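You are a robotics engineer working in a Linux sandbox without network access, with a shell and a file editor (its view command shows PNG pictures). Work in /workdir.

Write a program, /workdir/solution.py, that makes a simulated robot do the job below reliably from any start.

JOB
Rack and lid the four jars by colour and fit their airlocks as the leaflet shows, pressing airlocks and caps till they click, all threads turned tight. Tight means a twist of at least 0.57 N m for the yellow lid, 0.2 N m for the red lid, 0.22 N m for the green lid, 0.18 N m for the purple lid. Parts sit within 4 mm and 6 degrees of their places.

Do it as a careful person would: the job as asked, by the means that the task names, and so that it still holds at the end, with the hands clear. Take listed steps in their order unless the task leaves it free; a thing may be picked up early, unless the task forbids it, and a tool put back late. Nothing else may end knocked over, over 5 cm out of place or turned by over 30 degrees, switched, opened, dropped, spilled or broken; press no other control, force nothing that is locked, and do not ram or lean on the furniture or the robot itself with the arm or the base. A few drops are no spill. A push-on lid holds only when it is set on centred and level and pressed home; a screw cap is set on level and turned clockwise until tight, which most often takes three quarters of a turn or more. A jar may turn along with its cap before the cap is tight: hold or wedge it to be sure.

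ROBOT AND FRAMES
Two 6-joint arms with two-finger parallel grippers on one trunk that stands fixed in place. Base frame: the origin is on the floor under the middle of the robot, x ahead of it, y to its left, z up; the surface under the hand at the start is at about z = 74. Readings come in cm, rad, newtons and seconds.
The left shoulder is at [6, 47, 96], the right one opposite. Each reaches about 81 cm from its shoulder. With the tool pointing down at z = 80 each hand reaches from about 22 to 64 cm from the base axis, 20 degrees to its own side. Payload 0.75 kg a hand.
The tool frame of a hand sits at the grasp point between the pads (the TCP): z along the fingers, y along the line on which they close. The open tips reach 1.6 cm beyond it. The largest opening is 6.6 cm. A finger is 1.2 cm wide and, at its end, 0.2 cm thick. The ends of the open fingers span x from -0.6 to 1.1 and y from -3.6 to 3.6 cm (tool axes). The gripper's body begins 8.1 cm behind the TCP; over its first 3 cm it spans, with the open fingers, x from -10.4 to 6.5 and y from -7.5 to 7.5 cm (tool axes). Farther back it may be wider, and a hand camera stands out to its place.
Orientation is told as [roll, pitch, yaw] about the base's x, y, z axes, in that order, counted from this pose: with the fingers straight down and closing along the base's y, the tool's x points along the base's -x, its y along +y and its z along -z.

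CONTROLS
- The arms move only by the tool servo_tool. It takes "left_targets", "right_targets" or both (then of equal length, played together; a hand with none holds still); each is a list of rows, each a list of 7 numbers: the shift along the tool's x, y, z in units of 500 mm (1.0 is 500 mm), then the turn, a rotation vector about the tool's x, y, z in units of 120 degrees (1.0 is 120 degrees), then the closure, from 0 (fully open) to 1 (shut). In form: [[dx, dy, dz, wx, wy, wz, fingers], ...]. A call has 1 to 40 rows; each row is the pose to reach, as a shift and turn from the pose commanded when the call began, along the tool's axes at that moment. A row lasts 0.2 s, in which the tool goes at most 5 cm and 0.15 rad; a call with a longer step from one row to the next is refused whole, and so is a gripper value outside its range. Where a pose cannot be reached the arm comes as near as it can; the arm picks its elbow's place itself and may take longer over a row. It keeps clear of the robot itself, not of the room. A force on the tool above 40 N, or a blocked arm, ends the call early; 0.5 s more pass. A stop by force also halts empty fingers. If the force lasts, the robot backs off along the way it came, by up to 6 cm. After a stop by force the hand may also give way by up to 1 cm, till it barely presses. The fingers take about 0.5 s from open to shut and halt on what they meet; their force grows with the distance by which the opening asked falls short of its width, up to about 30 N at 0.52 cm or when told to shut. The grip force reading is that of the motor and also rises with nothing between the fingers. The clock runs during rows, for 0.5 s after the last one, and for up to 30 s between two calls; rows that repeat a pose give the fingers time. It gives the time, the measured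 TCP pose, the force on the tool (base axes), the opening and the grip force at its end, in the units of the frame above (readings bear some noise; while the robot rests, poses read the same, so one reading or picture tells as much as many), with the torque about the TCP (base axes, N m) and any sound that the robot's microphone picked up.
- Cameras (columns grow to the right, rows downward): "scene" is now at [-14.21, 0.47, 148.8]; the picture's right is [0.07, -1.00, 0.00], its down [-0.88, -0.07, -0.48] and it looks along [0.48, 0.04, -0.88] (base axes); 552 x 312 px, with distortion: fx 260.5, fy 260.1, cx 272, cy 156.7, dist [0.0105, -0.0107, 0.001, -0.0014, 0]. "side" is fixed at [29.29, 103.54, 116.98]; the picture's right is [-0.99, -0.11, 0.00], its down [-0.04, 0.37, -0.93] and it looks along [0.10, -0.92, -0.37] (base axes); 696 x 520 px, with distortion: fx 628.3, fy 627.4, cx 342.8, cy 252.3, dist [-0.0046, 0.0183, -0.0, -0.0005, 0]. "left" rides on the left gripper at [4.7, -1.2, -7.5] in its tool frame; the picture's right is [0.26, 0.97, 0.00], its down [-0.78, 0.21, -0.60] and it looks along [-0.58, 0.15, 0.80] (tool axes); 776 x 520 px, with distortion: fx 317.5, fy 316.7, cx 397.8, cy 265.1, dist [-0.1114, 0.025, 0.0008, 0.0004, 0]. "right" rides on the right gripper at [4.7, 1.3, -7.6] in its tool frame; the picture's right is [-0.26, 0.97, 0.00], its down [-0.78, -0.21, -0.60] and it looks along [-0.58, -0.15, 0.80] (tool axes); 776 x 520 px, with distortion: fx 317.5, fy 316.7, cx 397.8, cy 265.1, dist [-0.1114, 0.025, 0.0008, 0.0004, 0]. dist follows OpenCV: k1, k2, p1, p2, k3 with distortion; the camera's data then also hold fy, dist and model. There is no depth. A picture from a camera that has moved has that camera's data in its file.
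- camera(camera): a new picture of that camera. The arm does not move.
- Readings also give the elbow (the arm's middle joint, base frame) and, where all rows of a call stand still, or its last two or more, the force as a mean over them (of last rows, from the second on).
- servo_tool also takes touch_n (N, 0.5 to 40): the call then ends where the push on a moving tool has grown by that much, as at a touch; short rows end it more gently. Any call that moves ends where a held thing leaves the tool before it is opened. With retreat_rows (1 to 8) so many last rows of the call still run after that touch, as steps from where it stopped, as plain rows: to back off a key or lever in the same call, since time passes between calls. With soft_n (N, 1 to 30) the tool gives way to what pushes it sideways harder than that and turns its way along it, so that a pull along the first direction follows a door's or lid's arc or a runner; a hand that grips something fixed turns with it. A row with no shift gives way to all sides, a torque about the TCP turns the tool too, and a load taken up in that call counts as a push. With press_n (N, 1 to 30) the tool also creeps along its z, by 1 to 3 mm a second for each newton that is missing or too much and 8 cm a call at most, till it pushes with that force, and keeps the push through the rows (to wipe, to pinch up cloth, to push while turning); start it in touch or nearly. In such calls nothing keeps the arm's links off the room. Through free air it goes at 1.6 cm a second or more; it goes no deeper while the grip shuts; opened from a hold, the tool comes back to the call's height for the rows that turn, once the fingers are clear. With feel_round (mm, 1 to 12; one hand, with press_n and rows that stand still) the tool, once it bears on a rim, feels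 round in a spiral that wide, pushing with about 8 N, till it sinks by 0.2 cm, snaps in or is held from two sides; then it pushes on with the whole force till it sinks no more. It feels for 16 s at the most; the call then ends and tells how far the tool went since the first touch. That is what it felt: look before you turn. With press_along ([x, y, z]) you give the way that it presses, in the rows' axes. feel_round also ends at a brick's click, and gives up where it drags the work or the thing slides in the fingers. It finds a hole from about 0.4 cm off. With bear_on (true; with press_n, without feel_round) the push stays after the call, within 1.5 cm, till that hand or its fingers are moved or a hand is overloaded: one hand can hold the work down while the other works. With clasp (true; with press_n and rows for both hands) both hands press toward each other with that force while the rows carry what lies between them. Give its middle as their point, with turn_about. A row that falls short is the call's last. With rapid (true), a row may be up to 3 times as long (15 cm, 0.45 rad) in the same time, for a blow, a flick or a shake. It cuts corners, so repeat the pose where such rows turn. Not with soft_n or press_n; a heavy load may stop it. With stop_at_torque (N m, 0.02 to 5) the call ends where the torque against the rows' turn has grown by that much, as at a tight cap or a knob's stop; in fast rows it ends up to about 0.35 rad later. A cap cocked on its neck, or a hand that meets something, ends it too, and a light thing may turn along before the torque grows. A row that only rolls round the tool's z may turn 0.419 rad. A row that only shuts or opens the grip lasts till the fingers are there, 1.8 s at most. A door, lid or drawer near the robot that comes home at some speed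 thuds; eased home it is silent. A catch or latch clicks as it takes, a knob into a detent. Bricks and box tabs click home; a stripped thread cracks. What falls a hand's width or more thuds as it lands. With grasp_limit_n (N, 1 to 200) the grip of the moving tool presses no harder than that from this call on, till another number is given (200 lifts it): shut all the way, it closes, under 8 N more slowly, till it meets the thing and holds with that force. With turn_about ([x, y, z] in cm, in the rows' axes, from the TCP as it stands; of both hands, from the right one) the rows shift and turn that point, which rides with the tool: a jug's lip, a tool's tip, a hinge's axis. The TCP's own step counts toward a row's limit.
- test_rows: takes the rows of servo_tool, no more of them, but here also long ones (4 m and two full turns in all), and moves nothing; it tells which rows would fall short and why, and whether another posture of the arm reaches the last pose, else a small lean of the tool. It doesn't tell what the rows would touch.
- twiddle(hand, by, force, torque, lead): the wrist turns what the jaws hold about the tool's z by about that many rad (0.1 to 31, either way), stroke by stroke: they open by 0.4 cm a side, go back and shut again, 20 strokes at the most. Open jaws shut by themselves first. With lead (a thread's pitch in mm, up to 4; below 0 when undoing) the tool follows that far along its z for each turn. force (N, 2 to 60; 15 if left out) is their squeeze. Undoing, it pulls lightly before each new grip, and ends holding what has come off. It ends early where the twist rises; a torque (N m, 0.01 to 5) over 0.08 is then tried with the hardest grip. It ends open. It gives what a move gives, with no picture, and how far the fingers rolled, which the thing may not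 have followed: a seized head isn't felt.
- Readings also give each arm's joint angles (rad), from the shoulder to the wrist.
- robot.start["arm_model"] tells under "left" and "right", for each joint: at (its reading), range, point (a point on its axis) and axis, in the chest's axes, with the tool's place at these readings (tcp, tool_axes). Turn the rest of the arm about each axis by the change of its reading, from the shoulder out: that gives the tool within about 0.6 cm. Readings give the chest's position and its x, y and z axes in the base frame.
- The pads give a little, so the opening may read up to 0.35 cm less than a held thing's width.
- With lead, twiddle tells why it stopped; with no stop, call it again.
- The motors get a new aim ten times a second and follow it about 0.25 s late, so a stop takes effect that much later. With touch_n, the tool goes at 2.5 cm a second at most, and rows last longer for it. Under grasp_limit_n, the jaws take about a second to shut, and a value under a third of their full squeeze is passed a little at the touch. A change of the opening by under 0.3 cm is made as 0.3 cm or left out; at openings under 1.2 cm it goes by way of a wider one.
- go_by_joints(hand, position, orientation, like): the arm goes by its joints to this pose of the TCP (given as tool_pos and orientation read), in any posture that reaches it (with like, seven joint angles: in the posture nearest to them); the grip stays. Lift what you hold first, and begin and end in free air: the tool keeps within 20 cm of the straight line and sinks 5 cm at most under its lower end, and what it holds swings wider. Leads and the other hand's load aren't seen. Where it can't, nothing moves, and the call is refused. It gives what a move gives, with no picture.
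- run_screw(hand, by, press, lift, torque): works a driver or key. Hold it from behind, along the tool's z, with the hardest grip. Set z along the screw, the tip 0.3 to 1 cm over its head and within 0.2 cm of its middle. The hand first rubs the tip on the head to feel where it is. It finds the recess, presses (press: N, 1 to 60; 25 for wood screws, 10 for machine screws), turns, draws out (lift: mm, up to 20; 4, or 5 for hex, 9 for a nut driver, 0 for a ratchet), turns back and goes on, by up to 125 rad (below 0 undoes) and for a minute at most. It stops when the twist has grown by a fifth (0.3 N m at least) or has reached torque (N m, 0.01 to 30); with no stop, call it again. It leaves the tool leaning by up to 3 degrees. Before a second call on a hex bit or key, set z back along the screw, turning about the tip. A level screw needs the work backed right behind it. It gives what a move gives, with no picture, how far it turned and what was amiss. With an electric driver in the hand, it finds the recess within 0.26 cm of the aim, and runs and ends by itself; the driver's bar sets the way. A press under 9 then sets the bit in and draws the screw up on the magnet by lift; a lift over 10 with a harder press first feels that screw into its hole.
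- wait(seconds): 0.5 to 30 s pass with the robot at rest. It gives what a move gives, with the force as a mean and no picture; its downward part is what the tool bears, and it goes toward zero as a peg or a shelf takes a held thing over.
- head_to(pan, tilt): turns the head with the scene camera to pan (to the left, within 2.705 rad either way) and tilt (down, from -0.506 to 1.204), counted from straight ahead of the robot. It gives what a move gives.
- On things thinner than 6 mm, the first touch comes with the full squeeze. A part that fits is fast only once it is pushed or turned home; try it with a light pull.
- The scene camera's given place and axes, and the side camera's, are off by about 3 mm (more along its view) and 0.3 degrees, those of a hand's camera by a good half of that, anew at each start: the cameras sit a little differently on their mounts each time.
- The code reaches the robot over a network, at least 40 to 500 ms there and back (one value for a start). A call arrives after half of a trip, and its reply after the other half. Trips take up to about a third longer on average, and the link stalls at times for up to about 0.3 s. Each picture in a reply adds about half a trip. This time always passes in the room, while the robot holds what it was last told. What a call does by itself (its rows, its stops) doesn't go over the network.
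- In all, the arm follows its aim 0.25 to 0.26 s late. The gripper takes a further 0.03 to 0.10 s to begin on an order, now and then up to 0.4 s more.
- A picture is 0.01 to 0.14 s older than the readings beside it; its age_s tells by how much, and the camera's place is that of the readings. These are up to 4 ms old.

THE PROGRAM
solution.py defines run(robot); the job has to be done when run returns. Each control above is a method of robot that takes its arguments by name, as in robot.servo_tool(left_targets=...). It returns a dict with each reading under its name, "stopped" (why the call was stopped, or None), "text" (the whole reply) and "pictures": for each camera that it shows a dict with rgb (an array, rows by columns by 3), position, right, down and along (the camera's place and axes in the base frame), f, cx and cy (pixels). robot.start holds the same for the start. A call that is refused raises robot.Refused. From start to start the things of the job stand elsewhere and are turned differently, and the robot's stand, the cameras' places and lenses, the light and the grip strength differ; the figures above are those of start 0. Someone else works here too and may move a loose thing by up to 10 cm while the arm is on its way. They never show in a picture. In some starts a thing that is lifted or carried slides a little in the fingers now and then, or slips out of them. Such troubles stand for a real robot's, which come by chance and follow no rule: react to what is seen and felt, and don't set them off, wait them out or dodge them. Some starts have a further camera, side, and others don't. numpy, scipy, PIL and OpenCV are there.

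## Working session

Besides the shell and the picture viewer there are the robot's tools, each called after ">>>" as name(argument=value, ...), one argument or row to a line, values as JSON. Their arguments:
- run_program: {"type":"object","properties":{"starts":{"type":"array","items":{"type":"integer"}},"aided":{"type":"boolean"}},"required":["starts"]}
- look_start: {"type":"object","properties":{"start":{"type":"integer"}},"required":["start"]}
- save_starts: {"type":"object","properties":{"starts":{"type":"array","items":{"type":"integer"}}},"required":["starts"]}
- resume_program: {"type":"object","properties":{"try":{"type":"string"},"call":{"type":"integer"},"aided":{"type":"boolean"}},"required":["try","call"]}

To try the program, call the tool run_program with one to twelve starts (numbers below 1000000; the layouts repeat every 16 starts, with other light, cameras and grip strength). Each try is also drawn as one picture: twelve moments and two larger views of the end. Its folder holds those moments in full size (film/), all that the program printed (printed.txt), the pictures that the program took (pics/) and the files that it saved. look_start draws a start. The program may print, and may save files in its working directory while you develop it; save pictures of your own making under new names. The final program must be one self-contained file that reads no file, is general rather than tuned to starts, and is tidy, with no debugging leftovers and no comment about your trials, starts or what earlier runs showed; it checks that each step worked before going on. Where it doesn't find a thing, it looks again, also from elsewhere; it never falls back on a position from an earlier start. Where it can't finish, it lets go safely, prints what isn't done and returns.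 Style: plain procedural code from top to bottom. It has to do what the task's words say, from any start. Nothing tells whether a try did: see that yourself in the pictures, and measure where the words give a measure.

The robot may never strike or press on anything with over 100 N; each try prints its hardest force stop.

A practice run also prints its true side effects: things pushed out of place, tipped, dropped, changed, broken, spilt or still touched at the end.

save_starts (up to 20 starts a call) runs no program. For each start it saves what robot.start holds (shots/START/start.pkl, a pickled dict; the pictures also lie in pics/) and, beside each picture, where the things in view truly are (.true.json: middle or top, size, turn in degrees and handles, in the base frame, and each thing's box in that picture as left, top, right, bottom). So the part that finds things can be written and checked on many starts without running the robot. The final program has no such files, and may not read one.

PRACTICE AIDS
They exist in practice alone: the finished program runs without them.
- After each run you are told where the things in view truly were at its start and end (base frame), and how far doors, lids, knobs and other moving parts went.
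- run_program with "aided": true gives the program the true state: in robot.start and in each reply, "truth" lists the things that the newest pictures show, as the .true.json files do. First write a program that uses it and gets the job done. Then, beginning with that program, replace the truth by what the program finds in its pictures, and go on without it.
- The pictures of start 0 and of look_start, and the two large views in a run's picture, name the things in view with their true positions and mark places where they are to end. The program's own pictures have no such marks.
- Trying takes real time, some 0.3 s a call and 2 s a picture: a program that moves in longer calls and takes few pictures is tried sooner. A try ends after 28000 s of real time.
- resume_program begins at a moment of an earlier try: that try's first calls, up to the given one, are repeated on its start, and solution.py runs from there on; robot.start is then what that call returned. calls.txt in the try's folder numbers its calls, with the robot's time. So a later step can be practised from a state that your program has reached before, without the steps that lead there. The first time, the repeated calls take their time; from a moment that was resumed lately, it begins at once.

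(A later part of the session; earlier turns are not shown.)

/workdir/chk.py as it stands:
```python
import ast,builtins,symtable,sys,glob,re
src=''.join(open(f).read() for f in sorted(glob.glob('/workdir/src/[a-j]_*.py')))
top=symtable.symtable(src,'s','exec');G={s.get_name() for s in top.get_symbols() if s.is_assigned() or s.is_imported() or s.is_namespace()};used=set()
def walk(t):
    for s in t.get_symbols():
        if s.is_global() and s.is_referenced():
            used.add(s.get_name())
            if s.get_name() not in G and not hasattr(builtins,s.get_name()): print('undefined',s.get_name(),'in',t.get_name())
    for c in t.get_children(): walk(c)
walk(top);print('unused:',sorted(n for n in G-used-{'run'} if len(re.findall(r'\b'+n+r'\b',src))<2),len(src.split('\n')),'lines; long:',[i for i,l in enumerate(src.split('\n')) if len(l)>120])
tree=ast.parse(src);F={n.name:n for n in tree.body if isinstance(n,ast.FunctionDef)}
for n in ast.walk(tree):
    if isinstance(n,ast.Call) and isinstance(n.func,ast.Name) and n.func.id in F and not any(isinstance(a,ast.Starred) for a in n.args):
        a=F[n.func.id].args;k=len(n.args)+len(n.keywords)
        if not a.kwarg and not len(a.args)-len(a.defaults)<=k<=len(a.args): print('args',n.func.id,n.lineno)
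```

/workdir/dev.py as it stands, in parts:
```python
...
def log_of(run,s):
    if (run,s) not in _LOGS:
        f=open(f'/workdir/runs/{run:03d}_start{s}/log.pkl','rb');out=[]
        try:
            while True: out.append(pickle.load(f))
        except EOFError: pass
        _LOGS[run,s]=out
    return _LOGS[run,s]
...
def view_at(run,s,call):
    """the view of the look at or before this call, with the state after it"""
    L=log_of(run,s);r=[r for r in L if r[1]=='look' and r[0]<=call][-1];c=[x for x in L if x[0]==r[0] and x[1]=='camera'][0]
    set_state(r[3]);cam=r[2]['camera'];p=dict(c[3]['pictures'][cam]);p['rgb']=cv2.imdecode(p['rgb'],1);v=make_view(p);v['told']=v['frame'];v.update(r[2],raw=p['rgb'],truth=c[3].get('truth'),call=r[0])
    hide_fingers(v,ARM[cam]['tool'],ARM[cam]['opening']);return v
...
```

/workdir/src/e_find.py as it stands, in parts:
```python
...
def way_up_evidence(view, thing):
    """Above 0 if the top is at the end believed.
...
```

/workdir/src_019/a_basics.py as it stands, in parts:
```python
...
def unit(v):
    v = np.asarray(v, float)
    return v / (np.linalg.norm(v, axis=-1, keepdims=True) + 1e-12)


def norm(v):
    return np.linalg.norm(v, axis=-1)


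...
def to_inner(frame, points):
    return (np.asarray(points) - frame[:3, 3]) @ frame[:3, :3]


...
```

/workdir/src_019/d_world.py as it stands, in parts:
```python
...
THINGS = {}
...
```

View /workdir/v/a.png

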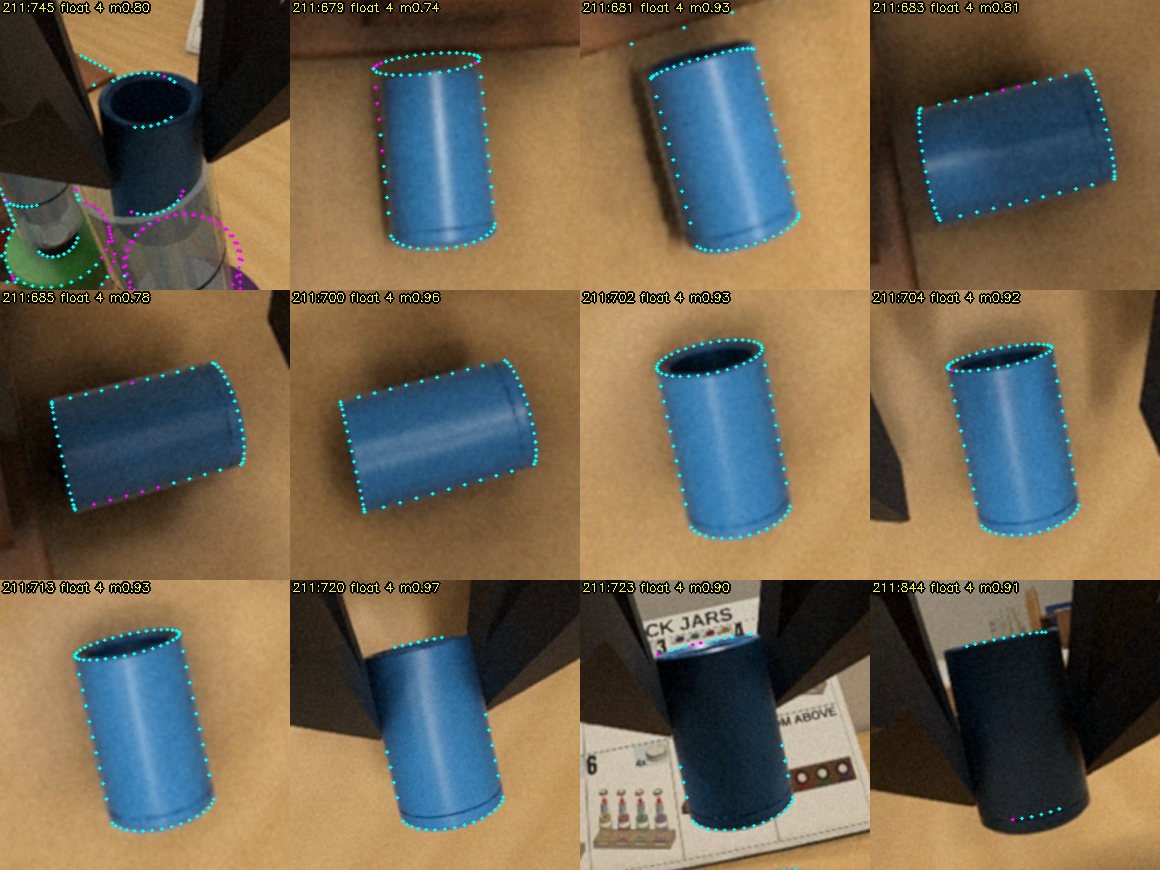

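```bash
cd /workdir && diff <(grep -A3 '"float": shape' src_015b/b_shapes.py) <(grep -A3 '"float": shape' src/b_shapes.py); cat > t49.py <<'E'
exec(open("dev.py").read())
for s,lim in ((211,722),(222,780)):
    L=log_of(19,s)
    for r in L:
        if r[1]=='look' and r[0]<lim:
            t=r[3]['THINGS']['float 4']
            if t['known'] and t['on'] is None and t['share']>.5 and norm(t['pose'][:3,3]-r[2]['frame'][:3,3])<37:
                v=view_at(19,s,r[0]);t=THINGS['float 4'];eye=to_inner(t['pose'],v['frame'][:3,3])
                T=[x for x in v['truth'] if 'float' in x['name'] and norm(t['pose'][:3,3]-x['centre'])<3]
                print(s,r[0],'d%.0f'%norm(eye),'f%.2f'%unit(eye)[2],'m%.2f w%.2f e%.2f'%(t['match'],t['way_up'],way_up_evidence(v,t)),t['pose'][:3,2],T and {k:T[0][k] for k in T[0] if k in('yaw','tilt')})
print(T)
E
OMP_NUM_THREADS=1 python3 t49.py
```

```text
1c1,3
<     "float": shape(drum_edges(1.06, -1.7, 1.7), flanks=[(1.05, -1.6, 1.05, 1.6, "own")], drums=[(1.1, -1.7, 1.7)]),
---
>     "float": shape([ring(1.06, 1.65, (0, 1), (1, 0), (1, -1), "glossy", "glossy"),
>                     ring(1.06, -1.7, (0, -1), (1, 0), (1, 1), "own", "none")],
>                    flanks=[(1.05, -1.6, 1.05, 1.6, "own")], drums=[(1.1, -1.7, 1.7)]),
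3,4d4
<                   ring(1.85, -0.6, (0, -1), (1, 0), (1, 1), "any", "any")], drums=[(1.9, -0.6, 0.6)]),
< }
211 14 d31 f0.23 m0.99 w1.00 e-0.01 [0.   1.   0.02] {'yaw': -179.0, 'tilt': 89}
211 473 d35 f0.84 m0.82 w0.40 e-0.60 [-0.02  1.   -0.02] {'yaw': -179.0, 'tilt': 89}
211 482 d32 f0.87 m0.78 w1.00 e0.60 [-0.02  1.   -0.03] {'yaw': -179.0, 'tilt': 89}
211 531 d30 f0.67 m0.78 w1.31 e0.31 [-0.02  1.   -0.03] {'yaw': -179.0, 'tilt': 89}
211 533 d26 f0.74 m0.78 w1.55 e0.22 [-0.02  1.   -0.03] {'yaw': -179.0, 'tilt': 89}
211 538 d27 f0.73 m0.73 w1.79 e0.23 [-0.02  1.   -0.03] {'yaw': -179.0, 'tilt': 89}
211 575 d20 f-0.29 m0.87 w1.79 e0.00 [-0.02  1.   -0.02] {'yaw': -179.0, 'tilt': 89}
211 606 d34 f0.92 m0.67 w2.03 e0.23 [-0.23  0.94  0.23] {'yaw': -179.0, 'tilt': 89}
211 608 d32 f0.91 m0.65 w1.70 e-0.35 [-0.21  0.95  0.23] {'yaw': -179.0, 'tilt': 89}
211 679 d15 f0.29 m0.74 w1.68 e-0.04 [-0.11  0.96  0.27] {'yaw': -179.0, 'tilt': 89}
211 681 d18 f0.21 m0.93 w1.53 e-0.13 [-0.01  1.    0.  ] {'yaw': -179.0, 'tilt': 89}
211 683 d16 f-0.01 m0.81 w1.39 e-0.14 [ 0.04  1.   -0.07] {'yaw': -179.0, 'tilt': 89}
211 685 d12 f0.10 m0.78 w1.53 e0.07 [ 0.03  1.   -0.06] {'yaw': -179.0, 'tilt': 89}
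211 700 d16 f0.12 m0.96 w1.56 e0.01 [-0.72  0.69  0.03] {'yaw': -134.0, 'tilt': 90}
211 702 d16 f0.38 m0.93 w1.51 e-0.07 [-0.72  0.7  -0.01] {'yaw': -134.0, 'tilt': 90}
211 704 d12 f0.31 m0.92 w1.44 e-0.07 [-0.72  0.7  -0.01] {'yaw': -134.0, 'tilt': 90}
211 711 d16 f0.41 m0.94 w1.40 e-0.01 [-0.72  0.7  -0.01] {'yaw': -134.0, 'tilt': 90}
211 713 d16 f0.29 m0.93 w1.34 e-0.06 [-0.72  0.7  -0.01] {'yaw': -134.0, 'tilt': 90}
211 715 d12 f0.18 m0.95 w1.44 e0.12 [-0.72  0.7  -0.01] {'yaw': -134.0, 'tilt': 90}
222 14 d31 f0.24 m0.99 w1.00 e-0.02 [ 0.01  1.   -0.01] {'yaw': 177.0, 'tilt': 89}
222 571 d31 f0.72 m0.85 w1.30 e0.29 [-0.    1.   -0.01] {'yaw': 177.0, 'tilt': 89}
222 573 d28 f0.81 m0.81 w1.54 e0.26 [-0.01  1.    0.02] {'yaw': 177.0, 'tilt': 89}
222 577 d29 f0.80 m0.83 w1.76 e0.22 [-0.01  1.    0.03] {'yaw': 177.0, 'tilt': 89}
222 598 d17 f-0.34 m0.98 w1.76 e0.00 [0.   1.   0.03] {'yaw': 177.0, 'tilt': 89}
222 605 d14 f-0.21 m0.90 w1.76 e0.00 [0.   1.   0.02] {'yaw': 177.0, 'tilt': 89}
222 643 d18 f-0.03 m0.83 w1.76 e0.00 [0.   1.   0.02] {'yaw': 177.0, 'tilt': 89}
222 653 d21 f-0.44 m0.72 w1.76 e-0.00 [-0.    1.    0.02] {'yaw': 177.0, 'tilt': 89}
222 744 d17 f0.24 m0.93 w1.76 e-0.00 [0.01 1.   0.01] {'yaw': 177.0, 'tilt': 89}
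222 746 d13 f0.15 m0.96 w1.76 e0.00 [0.01 1.   0.01] {'yaw': 177.0, 'tilt': 89}
222 751 d17 f0.22 m0.95 w1.72 e-0.05 [0.01 1.   0.01] {'yaw': 177.0, 'tilt': 89}
222 754 d16 f0.09 m0.97 w1.72 e0.00 [0.01 1.   0.01] {'yaw': 177.0, 'tilt': 89}
222 756 d13 f0.21 m0.81 w1.76 e0.04 [0.01 1.   0.01] {'yaw': 177.0, 'tilt': 89}
222 770 d16 f0.12 m0.96 w1.83 e0.06 [-0.7  -0.71  0.03] {'yaw': -45.0, 'tilt': 90}
222 773 d16 f0.36 m0.92 w1.83 e-0.00 [-0.7  -0.71 -0.01] {'yaw': -45.0, 'tilt': 90}
222 775 d12 f0.28 m0.88 w1.87 e0.05 [-0.7  -0.71 -0.01] {'yaw': -45.0, 'tilt': 90}
[{'name': 'blue float', 'centre': [42.9, -56.5, 75.1], 'size': [2.2, 2.2, 3.4], 'yaw': -45.0, 'tilt': 90, 'foot_top_z': [74.0, 76.2]}]
```

```bash
cd /workdir && ls && wc -l src/*.py && cat exp.sh fin.sh
```

```text
an.py
boxpose.py
chk.py
dev.py
ed.py
ex
exp.sh
fin.sh
kin0.py
lst.py
mont.py
o.py
pics
runs
s.py
shots
solution.py
src
src_014
src_015b
src_019
src_old
start0
t1.py
t10.py
t11.py
t12.py
t13.py
t14.py
t15.py
t16.py
t17.py
t18.py
t19.py
t2.py
t20.py
t21.py
t22.py
t23.py
t24.py
t25.py
t26.py
t27.py
t28.py
t29.py
t3.py
t30.py
t31.py
t32.py
t33.py
t34.py
t35.py
t36.py
t37.py
t38.py
t39.py
t4.py
t40.py
t41.py
t42.py
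t43.py
t44.py
t45.py
t46.py
t47.py
t48.py
t49.py
t5.py
t6.py
t7.py
t8.py
t9.py
v
   150 src/a_basics.py
   110 src/b_shapes.py
   257 src/c_vision.py
   235 src/d_world.py
   340 src/e_find.py
   135 src/f_motion.py
   141 src/g_space.py
   164 src/h_look.py
   171 src/i_plan.py
   590 src/j_job.py
    37 src/k.py
    80 src/x_dev.py
  2410 total
#!/bin/bash
cat /workdir/src/[a-j]_*.py /workdir/src/x_dev.py $1 > /workdir/solution.py
python3 /workdir/chk.py
#!/bin/bash
cat /workdir/src/[a-j]_*.py > /workdir/solution.py
python3 /workdir/chk.py
```

```bash
cd /workdir && cat src/j_job.py | head -520
```

```text
# ---------------------------------------------------------------- taking and putting

TIGHT = {"yellow": 0.57, "red": 0.2, "green": 0.22, "purple": 0.18}
WRIST_FRICTION = 0.07
# How deep a part is aimed into its mouth, and how deep it has to get to be in: at a first, gentle try, and in all.
PROBE_DEPTHS = {"jar": (1.15, 0.8), "airlock": (0.9, 0.28), "float": (0.75, 0.3)}
ENTRY_DEPTHS = {"jar": (2.6, 1.8), "lid": (0.9, 0.52), "airlock": (1.9, 1.2), "float": (1.2, 0.7), "cap": (0.75, 0.4)}
FLOAT_DEPTH = 4.75
FRUITLESS = []


def holds_still(hand, thing):
    """Whether the part is still between the fingers; if it is not, the belief about it is given up."""
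    if thing["on"] == hand and ARM[hand]["opening"] < 0.2:
        lose(thing)
    return thing["on"] == hand


def shut_on(hand, thing, width):
    """Closes the fingers. False if what they meet isn't as wide as the part."""
    set_opening(hand, 0)
    if not -0.6 < ARM[hand]["opening"] - width < 0.4:
        return False
    set_thing(thing, centred(hand, thing["pose"]), IN_THE_FINGERS, hand)
    return True


def way_out(tool):
    """The direction nearest to up in which the fingers slide off a part."""
    return unit(UP - tool[:3, 1] * tool[2, 1])


def back_off(hand, tool):
    """A pose over this one from which the camera has a good view of what was between the fingers."""
    inward = unit(SHOULDER[hand] - tool[:3, 3])
    choices = np.array([shifted(tool, up * way_out(tool) - back * tool[:3, 2] + nearer * inward)
                        for up, back, nearer in ((3, 4, 0), (5, 1, 0), (4, 0, 0), (3.5, 0, 2))])
    room = np.minimum(clearance(choices, hand_balls(FULL_OPENING)), 1.2)
    return choices[np.argmin(np.minimum(posture_cost(hand, choices), 99) / 4 + np.arange(4) - 6 * room)]


def withdraw(hand):
    """Takes the opened fingers up and off a part."""
    ARM[hand].update(push=0.0, bound=False)
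    tool = ARM[hand]["tool"]
    above = shifted(tool, 2.5 * way_out(tool))
    follow({hand: np.r_[line_path(hand, tool, above, 5), line_path(hand, above, back_off(hand, tool), 10)]})


def let_go(hand, thing, on=None):
    set_opening(hand, min(ARM[hand]["opening"] + 1.3, FULL_OPENING))
    set_thing(thing, thing["pose"], spread(0.25, 0.25, 0.08, 0.08), on)
    withdraw(hand)


def has_stayed(thing, frame, within):
    return thing["known"] and norm(step_between(frame, thing["pose"]) * [1, 1, 1, 4, 4, 4]) < within


def reach_round(hand, thing, grasp):
    """Brings the open fingers down round the part, looking on the way. False if it moved or they were held up."""
    planned, narrow = thing["pose"], grasp["opening"] < grasp["width"] + 1.05 < 6
    ARM[hand]["closure"] = 1 - grasp["opening"] / FULL_OPENING
    target = planned @ grasp["hold"]
    out = way_out(target)
    for rise in (2.8, 1.5) if narrow else (2.8,):
        go_straight(hand, shifted(target, rise * out), 8)
        look(hand)
        if not has_stayed(thing, planned, 1.5):
            return False
        target = thing["pose"] @ grasp["hold"]
        settle(hand, shifted(target, (rise - 0.3) * out), *((0.08, 3) if rise < 2 else (0.2, 1)))
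    go_straight(hand, target, 4)
    if (ARM[hand]["tool"] - target)[:3, 3] @ out < 0.9:
        settle(hand, target, 0.15, 2)
    return (ARM[hand]["tool"] - target)[:3, 3] @ out < 0.35


def pick(thing, onward):
    """Takes the part by its best grasp and lifts it. Returns the hand, or None if it has to be tried anew."""
    for _ in range(3):
        grasp = best_grasp(thing, onward)
        hand, planned = grasp["hand"], thing["pose"]
        if not np.isfinite(grasp["cost"]):
            return None
        ARM[hand]["closure"] = 0.0
        ready = park(OTHER[hand]) and travel(hand, back_off(hand, planned @ grasp["hold"])) and look(hand)
        if not (ready and thing["known"]) or has_stayed(thing, planned, 0.6):
            break
    thing.setdefault("failures", np.zeros(onward.shape))[grasp["index"]] += 4
    if not (ready and has_stayed(thing, planned, 1.5)):
        return None
    if reach_round(hand, thing, grasp) and shut_on(hand, thing, grasp["width"]):
        tool, axis = ARM[hand]["tool"], thing["pose"][:3, 2]
        up = axis if thing["kind"] == "jar" and axis[2] > 0.8 else UP
        go_straight(hand, shifted(tool, (4 if np.isfinite(posture_cost(hand, shifted(tool, 4 * up))) else 3) * up), 6)
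    else:
        set_opening(hand, grasp["opening"])
        withdraw(hand)
    held = holds_still(hand, thing)
    look(hand)
    return hand if held else None


def tool_for(thing, middle, axis=UP):
    """The tool's pose that puts the held part's middle and axis there."""
    frame, tool = thing["pose"], ARM[hand_holding(thing)]["tool"]
    return pose(middle, turn_onto(frame[:3, 2], axis) @ frame[:3, :3]) @ inverse(frame) @ tool


def lay_down(hand, thing, place):
    """Lowers the part till it rests on flat ground."""
    middle, axis = place["pose"][:3, 3], place["pose"][:3, 2]
    go_straight(hand, tool_for(thing, middle + 1.0 * UP, axis))
    look(hand)
    if holds_still(hand, thing):
        go_straight(hand, tool_for(thing, middle - 0.15 * UP, axis), 3, 2)
    return holds_still(hand, thing)


def depth_in(thing, place):
    return mouth_of(place)[2] + SHAPES[thing["kind"]]["half"] - thing["pose"][2, 3]


def tool_at_depth(thing, place, depth, aside=0, axis=UP):
    """The tool's pose that puts the held part's foot so deep in the mouth."""
    return tool_for(thing, mouth_of(place) + aside - depth * UP + SHAPES[thing["kind"]]["half"] * axis, axis)


def jar_under(name):
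    """The racked jar that is, or carries, the thing of this name."""
    thing = THINGS.get(name)
    return thing and (thing if thing["on"] == "rack" else jar_under(thing["on"]))


def expect_upright(name):
    """A racked jar sways at a touch, and stands straight again once it is left alone."""
    jar = jar_under(name)
    if jar:
        middle = seat_in(THINGS["rack"], "jar", jar["colour"])["pose"][:3, 3]
        set_thing(jar, pose(middle + np.clip(jar["pose"][:3, 3] - middle, -0.08, 0.08) * [1, 1, 0]),
                  spread(0.1, 0.02, 0.003), "rack")


def fix_in(thing, place, depth):
    """Believes from now on that the part is fast in its seat."""
    local = pose(place["mouth"] + (SHAPES[thing["kind"]]["half"] - depth) * UP)
    set_thing(thing, THINGS[place["on"]]["pose"] @ local, spread(0.03, 0.04, 0.006), place["on"])
    thing["fitted"] = True
    expect_upright(thing["name"])


def hooking_poses(thing, place, side):
    """A skirt dips on one side, comes up against the neck there, and is levelled over it."""
    axis = unit(UP + side * 0.45 / (SHAPES[thing["kind"]]["radius"] - 0.3))
    stops = ((-0.85, 0.3, axis), (-0.08, 0.3, axis), (-0.08, -0.3, axis), (0.35, -0.25, UP),
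             (ENTRY_DEPTHS[thing["kind"]][0], 0, UP))
    return [tool_at_depth(thing, place, depth, out * side, up) for depth, out, up in stops]


def hook_on(hand, thing, place, attempt):
    """Sets a lid or cap over its neck."""
    near = unit(ARM[hand]["tool"][:3, 0] * [1, 1, 0])
    sides = [near, -near, np.cross(UP, near), np.cross(near, UP)]
    dipped = np.array([hooking_poses(thing, place, side)[1] for side in sides])
    cost = grasp_costs(hand, dipped, ARM[hand]["opening"], (thing["name"], place["on"])) + [0, 0.5, 1, 1]
    side = sides[np.argsort(cost)[attempt % max(1, (cost < cost.min() + 5).sum())]]
    go_straight(hand, hooking_poses(thing, place, side)[0], 4)
    look(hand)
    poses = hooking_poses(thing, place, side)
    if holds_still(hand, thing) and go_straight(hand, poses[1], 2, 2) and go_straight(hand, poses[2], 1.5, 2):
        follow({hand: np.r_[line_path(hand, poses[2], poses[3], 1.5), line_path(hand, poses[3], poses[4], 1.5)]}, 2)


def lower_in(hand, thing, place, attempt):
    """Lowers a part straight into a hole; later attempts aim a little to its sides."""
    aside = 0.13 * leaning_axes(90 * DEG, 5)[2 * attempt % 5] * (attempt > 1)
    go_straight(hand, tool_at_depth(thing, place, -0.6), 4)
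    look(hand)
    settle(hand, tool_at_depth(thing, place, -0.3, aside), 0.07)
    for aim, enough in (PROBE_DEPTHS[thing["kind"]], ENTRY_DEPTHS[thing["kind"]]):
        if not go_straight(hand, tool_at_depth(thing, place, aim, aside), 2.5, 2) or depth_in(thing, place) < enough:
            break


def enter(hand, thing, place):
    """Brings the part into the mouth. If it comes to rest on the rim, lifts it and aims anew."""
    for attempt in range(7):
        if not (holds_still(hand, thing) and go_straight(hand, tool_at_depth(thing, place, -1.4), 5)):
            return False
        look(hand)
        clear_height = ARM[hand]["tool"][2, 3]
        if holds_still(hand, thing):
            (hook_on if thing["kind"] in ("lid", "cap") else lower_in)(hand, thing, place, attempt)
        if not holds_still(hand, thing):
            return False
        loosen(thing, spread(0.1, 0.1, 0.05, 0.05))
        if jar_under(place["on"]):
            loosen(jar_under(place["on"]), spread(0.1, 0.02, 0.02))
        look(hand)
        if depth_in(thing, place) > ENTRY_DEPTHS[thing["kind"]][1] and is_over(thing, place, 0.4, 8):
            return holds_still(hand, thing)
        go_straight(hand, shifted(ARM[hand]["tool"], (clear_height - ARM[hand]["tool"][2, 3]) * UP), 4)
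        expect_upright(place["on"])
    return False


def is_over(thing, place, within, degrees):
    return norm((thing["pose"][:3, 3] - mouth_of(place))[:2]) < within and thing["pose"][2, 2] > np.cos(degrees * DEG)


def press_home(hand, thing, place):
    """Pushes harder and harder till the part clicks."""
    home = tool_at_depth(thing, place, SEAT_DEPTH[thing["kind"]])
    for push in (12, 17, 22, 27, 32):
        above = ARM[hand]["tool"][2, 3] - home[2, 3]
        if "snap" not in ROBOT["heard"] and above > -0.5:
            go_straight(hand, shifted(home, max(above, 0) * UP), 2, 5, push)
    ease_off(hand)
    return "snap" in ROBOT["heard"]


def ease_off(hand):
    if ARM[hand]["push"]:
        go_straight(hand, ARM[hand]["tool"], 2, 3, 2)


def sits_in(view, thing, place, depth, within=0.35):
    """Whether the picture shows the part upright in the mouth, and that deep."""
    seen = rate(view, thing)["match"] > 0.6 * SURE_MATCH[thing["kind"]] or vouched_for(thing, known_things())
    return seen and is_over(thing, place, 0.45, 6) and abs(depth_in(thing, place) - depth) < within


def float_is_in(hand, thing, place):
    """Whether the float has sunk into its airlock: it shows in the mouth but doesn't stand out of it."""
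    set_thing(thing, pose(mouth_of(place) - 3.05 * UP), spread(0.1, 0.05, 0.01), place["on"])
    view = look(hand)
    for rise in (0.3, 1.2):
        stuck = fit_alone(view, thing, pose(mouth_of(place) + rise * UP), spread(0.3, 0.5, 0.15), (14, 7, 3))
        if stuck["match"] > 0.7 and stuck["pose"][2, 3] > mouth_of(place)[2] - 1:
            set_thing(thing, stuck["pose"], spread(0.2, 0.2, 0.05))
            return False
    red, blue = chroma(sample(view["rgb"], project(view, mouth_of(place) - np.c_[[1.35, 2, 2.6]] * UP)))
    return (blue - red).max() > 0.1


def put(hand, thing, place, tool, for_good):
    """Carries the part to a place and leaves it there; in its seat it counts as fitted once that is seen or heard."""
    kind, held_as = thing["kind"], thing["local"]
    hover = shifted(tool, (SEAT_DEPTH[kind] * ("mouth" in place) + 2.5) * UP)
    if not travel(hand, hover if np.isfinite(posture_cost(hand, hover)) else shifted(tool, 4 * UP)):
        place["onward"] = place.get("onward", 0) + 10
        return
    look(hand)
    if not holds_still(hand, thing) or angle_between(held_as[:3, 2], thing["local"][:3, 2]) > 8 * DEG:
        return
    if "mouth" not in place:
        if lay_down(hand, thing, place):
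            let_go(hand, thing)
            look(hand)
        return
    ROBOT["heard"] = ""
    entered = enter(hand, thing, place)
    if not holds_still(hand, thing):
        set_thing(thing, place["pose"], spread(0.3, 0.3, 0.1))
    elif not entered:
        place["onward"] = place.get("onward", 0) + 100
        return
    clicked = entered and kind in ("airlock", "cap") and for_good and press_home(hand, thing, place)
    let_go(hand, thing, place["on"])
    expect_upright(place["on"])
    sits = float_is_in(hand, thing, place) if kind == "float" else sits_in(look(hand), thing, place, SEAT_DEPTH[kind])
    if for_good and (clicked if kind in ("airlock", "cap") else sits):
        fix_in(thing, place, FLOAT_DEPTH if kind == "float" else SEAT_DEPTH[kind])
    elif thing["known"] and (for_good or not entered):
        set_thing(thing, thing["pose"], spread(0.3, 0.3, 0.1, 0.1))


def deliver(hand, thing, goal, places):
    """Puts the held part in its seat or, if that can't be done with this grasp, down on the way."""
    thing.pop("failures", None)
    for _ in range(5):
        if holds_still(hand, thing):
            cost, place, tool = best_place(hand, thing, goal, places)
            if np.isfinite(cost):
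                put(hand, thing, place, tool, place is goal)
    if holds_still(hand, thing):
        set_aside(hand, thing)


def bring(thing, goal, places, onward):
    """Takes the part to its seat, unless a closer look shows it there already."""
    kind = thing["kind"]
    if kind in ("jar", "lid") and is_over(thing, goal, 1.0, 12):
        view = look_at(thing["pose"][:3, 3], 1, 20)
        if view and thing["known"] and sits_in(view, thing, goal, SEAT_DEPTH[kind] + 0.2, 0.5):
            fix_in(thing, goal, SEAT_DEPTH[kind])
    hand = thing["known"] and not thing["fitted"] and pick(thing, onward)
    if hand:
        deliver(hand, thing, goal, places)


def set_aside(hand, thing):
    """Puts the held part down on the nearest free spot, as it is."""
    axis = thing["pose"][:3, 2]
    for spot in sorted(free_spots(thing), key=lambda spot: norm(spot - SHOULDER[hand])):
        place = {"pose": pose(spot + resting_height(thing["kind"], axis) * UP, thing["pose"][:3, :3])}
        if travel(hand, tool_for(thing, place["pose"][:3, 3] + 3 * UP, axis)):
            lay_down(hand, thing, place)
            break
    let_go(hand, thing)
    look(hand)


def open_seats(kind):
    """The seats that are ready for a part of this kind, each with the parts that could go there."""
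    seats = []
    for colour in COLOURS[::-1] if kind in ("jar", "lid") else COLOURS:
        jar, lid = THINGS[colour + " jar"], THINGS[colour + " lid"]
        airlock = part_on(lid, "airlock")
        if next_step(colour) == kind:
            parent = {"jar": THINGS["rack"], "lid": jar, "airlock": lid}.get(kind, airlock)
            parts = [thing for thing in known_things() if thing["kind"] == kind and not thing["fitted"]
                     and thing["colour"] not in set(COLOURS) - {colour}]
            seats.append((seat_in(parent, kind, colour), [airlock] if kind == "airlock" and airlock else parts))
    return seats


def next_step(colour):
    """What this jar needs next; None when it is complete."""
    lid = THINGS[colour + " lid"]
    if not THINGS[colour + " jar"]["fitted"]:
        return "jar"
    if not lid["tight"]:
        return "turn" if lid["fitted"] else "lid"
    airlock = part_on(lid, "airlock")
    for kind in ("airlock", "float", "cap"):
        part = airlock if kind == "airlock" else part_on(airlock, kind)
        if not (part and part["fitted"]):
            return kind
    return None


def fit_one(kind):
    """Fits the part of this kind that is easiest to fit, or takes it a stage on its way."""
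    if missing_parts([kind]) and FRUITLESS.count(kind) < 2 and not search([kind]):
        FRUITLESS.append(kind)
    options = []
    for rank, (goal, parts) in enumerate(open_seats(kind)):
        if parts and (not options or min(options)[0] > (DETOUR if kind in ("jar", "lid") else 99)):
            places, onward = routes_to(parts[0], goal)
            options += [(best_grasp(part, onward)["cost"] + 8 * rank, rank, part["name"], goal, places, onward)
                        for part in parts]
    if options:
        cost, _, name, goal, places, onward = min(options)
        thing = THINGS[name]
        if not np.isfinite(cost):
            thing["looks"] = thing.get("looks", 0) + 1
            if thing["looks"] < 4:
                look_at(thing["pose"][:3, 3], thing["looks"], 20)
        make_sure_of(thing)
        if thing["known"]:
            bring(thing, goal, places, onward)


# ---------------------------------------------------------------- screwing

def twist_felt(hand):
    return -np.dot(ROBOT["reading"][hand + "_wrist_torque"], ARM[hand]["tool"][:3, 2]) - WRIST_FRICTION


def upright_tool(hand, middle, roll):
    """The pose in which the tool holds a lid from straight above, with the wrist rolled so far."""
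    tool = pose(middle + 1.15 * UP, TOOL_DOWN)
    return tool @ pose(0, turn((roll - goal_angles(hand, tool)[5]) * UP)) @ pose([-0.1, 0, 0])


def roll_about(hand, tool, point, by, push):
    count = int(abs(by) / 0.13) + 2
    turns = np.outer(np.arange(1, count + 1) / count * by, tool[:3, 2])
    return follow({hand: goal_angles(hand, np.array([turned_about(tool, point, vector) for vector in turns]))}, 1, push)


def twist_tight(hand, wanted):
    """Rolls the wrist on step by step till the twist is well above the wanted one."""
    twists = [0.0, 0.0]
    while min(twists[-2:]) < wanted + 0.2 and len(twists) < 30 and ARM[hand]["angles"][5] < 2.7:
        step = np.clip((wanted + 0.35 - twists[-1]) / 6, 0.012, 0.1)
        send_commands({hand: [ARM[hand]["command"] @ pose(0, turn(share * step * UP)) for share in (0.5, 1, 1)]})
        twists.append(twist_felt(hand))
    send_commands({hand: [ARM[hand]["command"] @ pose(0, turn(-twists[-1] / 25 * UP))] * 2})
    return np.minimum(twists[1:], twists[:-1]).max() > wanted + 0.1


def tighten_with_both_hands(hand, jar, lid):
    """Lifts the jar by its lid, has the other hand hold it, turns the lid tight and sees that it is right down."""
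    helper, side = OTHER[hand], np.sign(SHOULDER[hand][1])
    ARM[helper]["closure"] = 0.0
    ready = (go_straight(hand, shifted(ARM[hand]["tool"], 4 * UP), 5)
             and travel(hand, pose([37, 3 * side, 102], pointing(-90 * DEG * side, 33 * DEG))) and look(hand))
    for back in (9, 5, 0):
        ready = ready and holds_still(hand, jar)
        if ready:
            axes = turn_onto(-ARM[hand]["tool"][:3, 2], jar["pose"][:3, 2]) @ pointing(90 * DEG * side, 47 * DEG)
            grasp = pose(to_outer(jar["pose"], [0, 0, -1.8]), axes) @ pose([-0.3, 0, -0.4 - back])
            ready = travel(helper, grasp) if back == 9 else go_straight(helper, grasp, 5)
            ready = ready and (not back or rate(look(helper), jar)["match"] > 0.4)
    if ready and holds_still(hand, jar):
        set_opening(helper, 0)
        ARM[helper]["bound"] = ARM[hand]["bound"] = True
        tight = ARM[helper]["opening"] > 4.8 and twist_tight(hand, TIGHT[lid["colour"]])
        set_opening(helper, FULL_OPENING)
        ARM[helper]["bound"] = ARM[hand]["bound"] = False
        go_straight(helper, ARM[helper]["tool"] @ pose([0, 0, -8]))
        loosen(jar, spread(0.15, 0.1, 0.04, 0.04))
        loosen(lid, spread(0.02, 0.2, 0.02))
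        look(helper)
        lid["tight"] = tight and abs(lid["local"][2, 3] - LID_HEIGHT) < 0.22 and lid["local"][2, 2] > np.cos(4 * DEG)
    park(helper)


def run_down(hand, lid, neck, by):
    """Takes hold of the lid from above and turns it so far down its thread. False if it doesn't sit right."""
    ARM[hand]["closure"] = 0.0
    if not (park(OTHER[hand]) and travel(hand, shifted(upright_tool(hand, lid["pose"][:3, 3], -2.6), 2.6 * UP))):
        return False
    loosen(lid, spread(0.05, 0.2, 0.02))
    if sits_in(look(hand), lid, neck, 1.0, 0.55):
        middle = lid["pose"][:3, 3]
        tool = upright_tool(hand, middle, -2.6)
        go_straight(hand, tool, 4)
        settle(hand, tool, 0.12, 2)
        if shut_on(hand, lid, GRIPS["lid"][0][2]):
            ARM[hand]["bound"] = True
            go_straight(hand, tool, 2, 3, 8)
            roll_about(hand, tool, middle, by, 10)
            ease_off(hand)
            ARM[hand]["bound"] = False
            if ARM[hand]["opening"] > 4.5:
                return True
        set_opening(hand, FULL_OPENING)
        withdraw(hand)
    lid["fitted"] = False
    set_thing(lid, lid["pose"], spread(0.3, 0.3, 0.1, 0.1))
    return False


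def screw_tight(colour):
    """Runs the lid down in two strokes, tightens it and racks the jar again."""
    jar, lid = THINGS[colour + " jar"], THINGS[colour + " lid"]
    hand, neck = nearer_hand(lid["pose"][:3, 3]), seat_in(jar, "lid")
    if not run_down(hand, lid, neck, 5.2):
        return
    let_go(hand, lid, jar["name"])
    fix_in(lid, neck, 1.1)
    if run_down(hand, lid, neck, 3.3):
        frame = lid["pose"]
        set_thing(jar, frame @ pose(-LID_HEIGHT * UP), np.array([0.3, 0.2, 0.15, 0.04, 0.06, 0.01]), hand)
        set_thing(lid, frame, spread(0.02, 0.04, 0.005), jar["name"])
        jar["fitted"] = False
        tighten_with_both_hands(hand, jar, lid)
        deliver(hand, jar, seat_in(THINGS["rack"], "jar", colour), [])


# ---------------------------------------------------------------- sliding the rack

def working_pose():
    """Where the rack should stand so that a hand can reach straight down on each jar."""
    rack, outline = THINGS["rack"]["pose"], surface_points("rack")
    options = []
    for x in np.arange(31.0, max(rack[0, 3], 31.5)):
        for y in rack[1, 3] + np.arange(-2.0, 2.1):
            frame = pose([x, y, rack[2, 3]], turn(-90 * DEG * UP))
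            sockets = to_outer(frame, [[along, SOCKET_Y, 0] for along in SOCKET_X.values()])
            reach = np.min([norm((sockets - SHOULDER[hand])[:, :2]) for hand in HANDS], 0).max()
            sweep = np.array([to_outer(nudged(rack, share * step_between(rack, frame)), outline)
                              for share in (0.3, 0.65, 1)])
            room = min(room_around(sweep, 0, ("rack",)).min(), table_margin(sweep).min())
            options.append((max(reach, 51) + 0.1 * y - 0.05 * x - 0.7 * min(x, 32) - 5 * min(room, 1.5), frame))
    return min(options, key=lambda option: option[0])[1]


def fingertip_holds(hand, goal, spot, way):
    """The tool's poses, in the rack's frame, with the shut fingertips at this spot; the roomiest first."""
    rack, balls = THINGS["rack"]["pose"], hand_balls(0.7)
    tips = np.array([pose(spot, rack[:3, :3].T @ pointing(heading * DEG, tilt * DEG)) @ pose([-0.3, 0, -1.2])
                     for heading in range(0, 360, 10) for tilt in range(-30, 56, 5)])
    for _ in range(6 * (way > 0)):
        tips[:, 1, 3] += (distance_to(SHAPES["rack"], placed_balls(tips, balls)) - balls[:, 3]).min(1) - 0.15
    before = rack @ pose([0, -way, 0]) @ tips
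    above = pose(4 * UP) @ before
    cost = 12 * tips[:, 2, 2] + sum(posture_cost(hand, tools) for tools in (before, above, goal @ tips))
    cost -= 12 * sum(np.minimum(clearance(tools, balls, ("rack",)), 1) for tools in (before, above, rack @ tips))
    return [tips[choice] for choice in np.argsort(cost)[:8] if np.isfinite(cost[choice])]


def slide_rack(goal, spots, way):
    """Slides the rack with both hands' shut fingertips, which bear on these spots of it, toward its y or back."""
    rack, holds = THINGS["rack"], {}
    clear, lifted = pose([0, -way, 0]), pose([0, -way, 4])
    for hand, spot in spots.items():
        set_opening(hand, 0.65)
        holds[hand] = next((hold for hold in fingertip_holds(hand, goal, spot, way)
                            if travel(hand, rack["pose"] @ lifted @ hold)), None)
        if holds[hand] is None:
            return
        look(hand)
    for frames, speed in (((rack["pose"] @ clear,), 5), ((rack["pose"], goal), 3), ((goal @ clear, goal @ lifted), 6)):
        paths = {hand: [] for hand in holds}
        starts = {hand: ARM[hand]["tool"] for hand in holds}
        for frame in frames:
            steps = {hand: step_between(starts[hand], frame @ holds[hand]) for hand in holds}
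            count = int(max(norm(step[:3]) for step in steps.values()) / (0.2 * speed)) + 1
            for hand, step in steps.items():
                paths[hand] += [goal_angles(hand, nudged(starts[hand], step * (i + 1) / count)) for i in range(count)]
                starts[hand] = frame @ holds[hand]
        follow(paths)
    set_thing(rack, goal, spread(0.8, 0.02, 0.001, 0.05))
```

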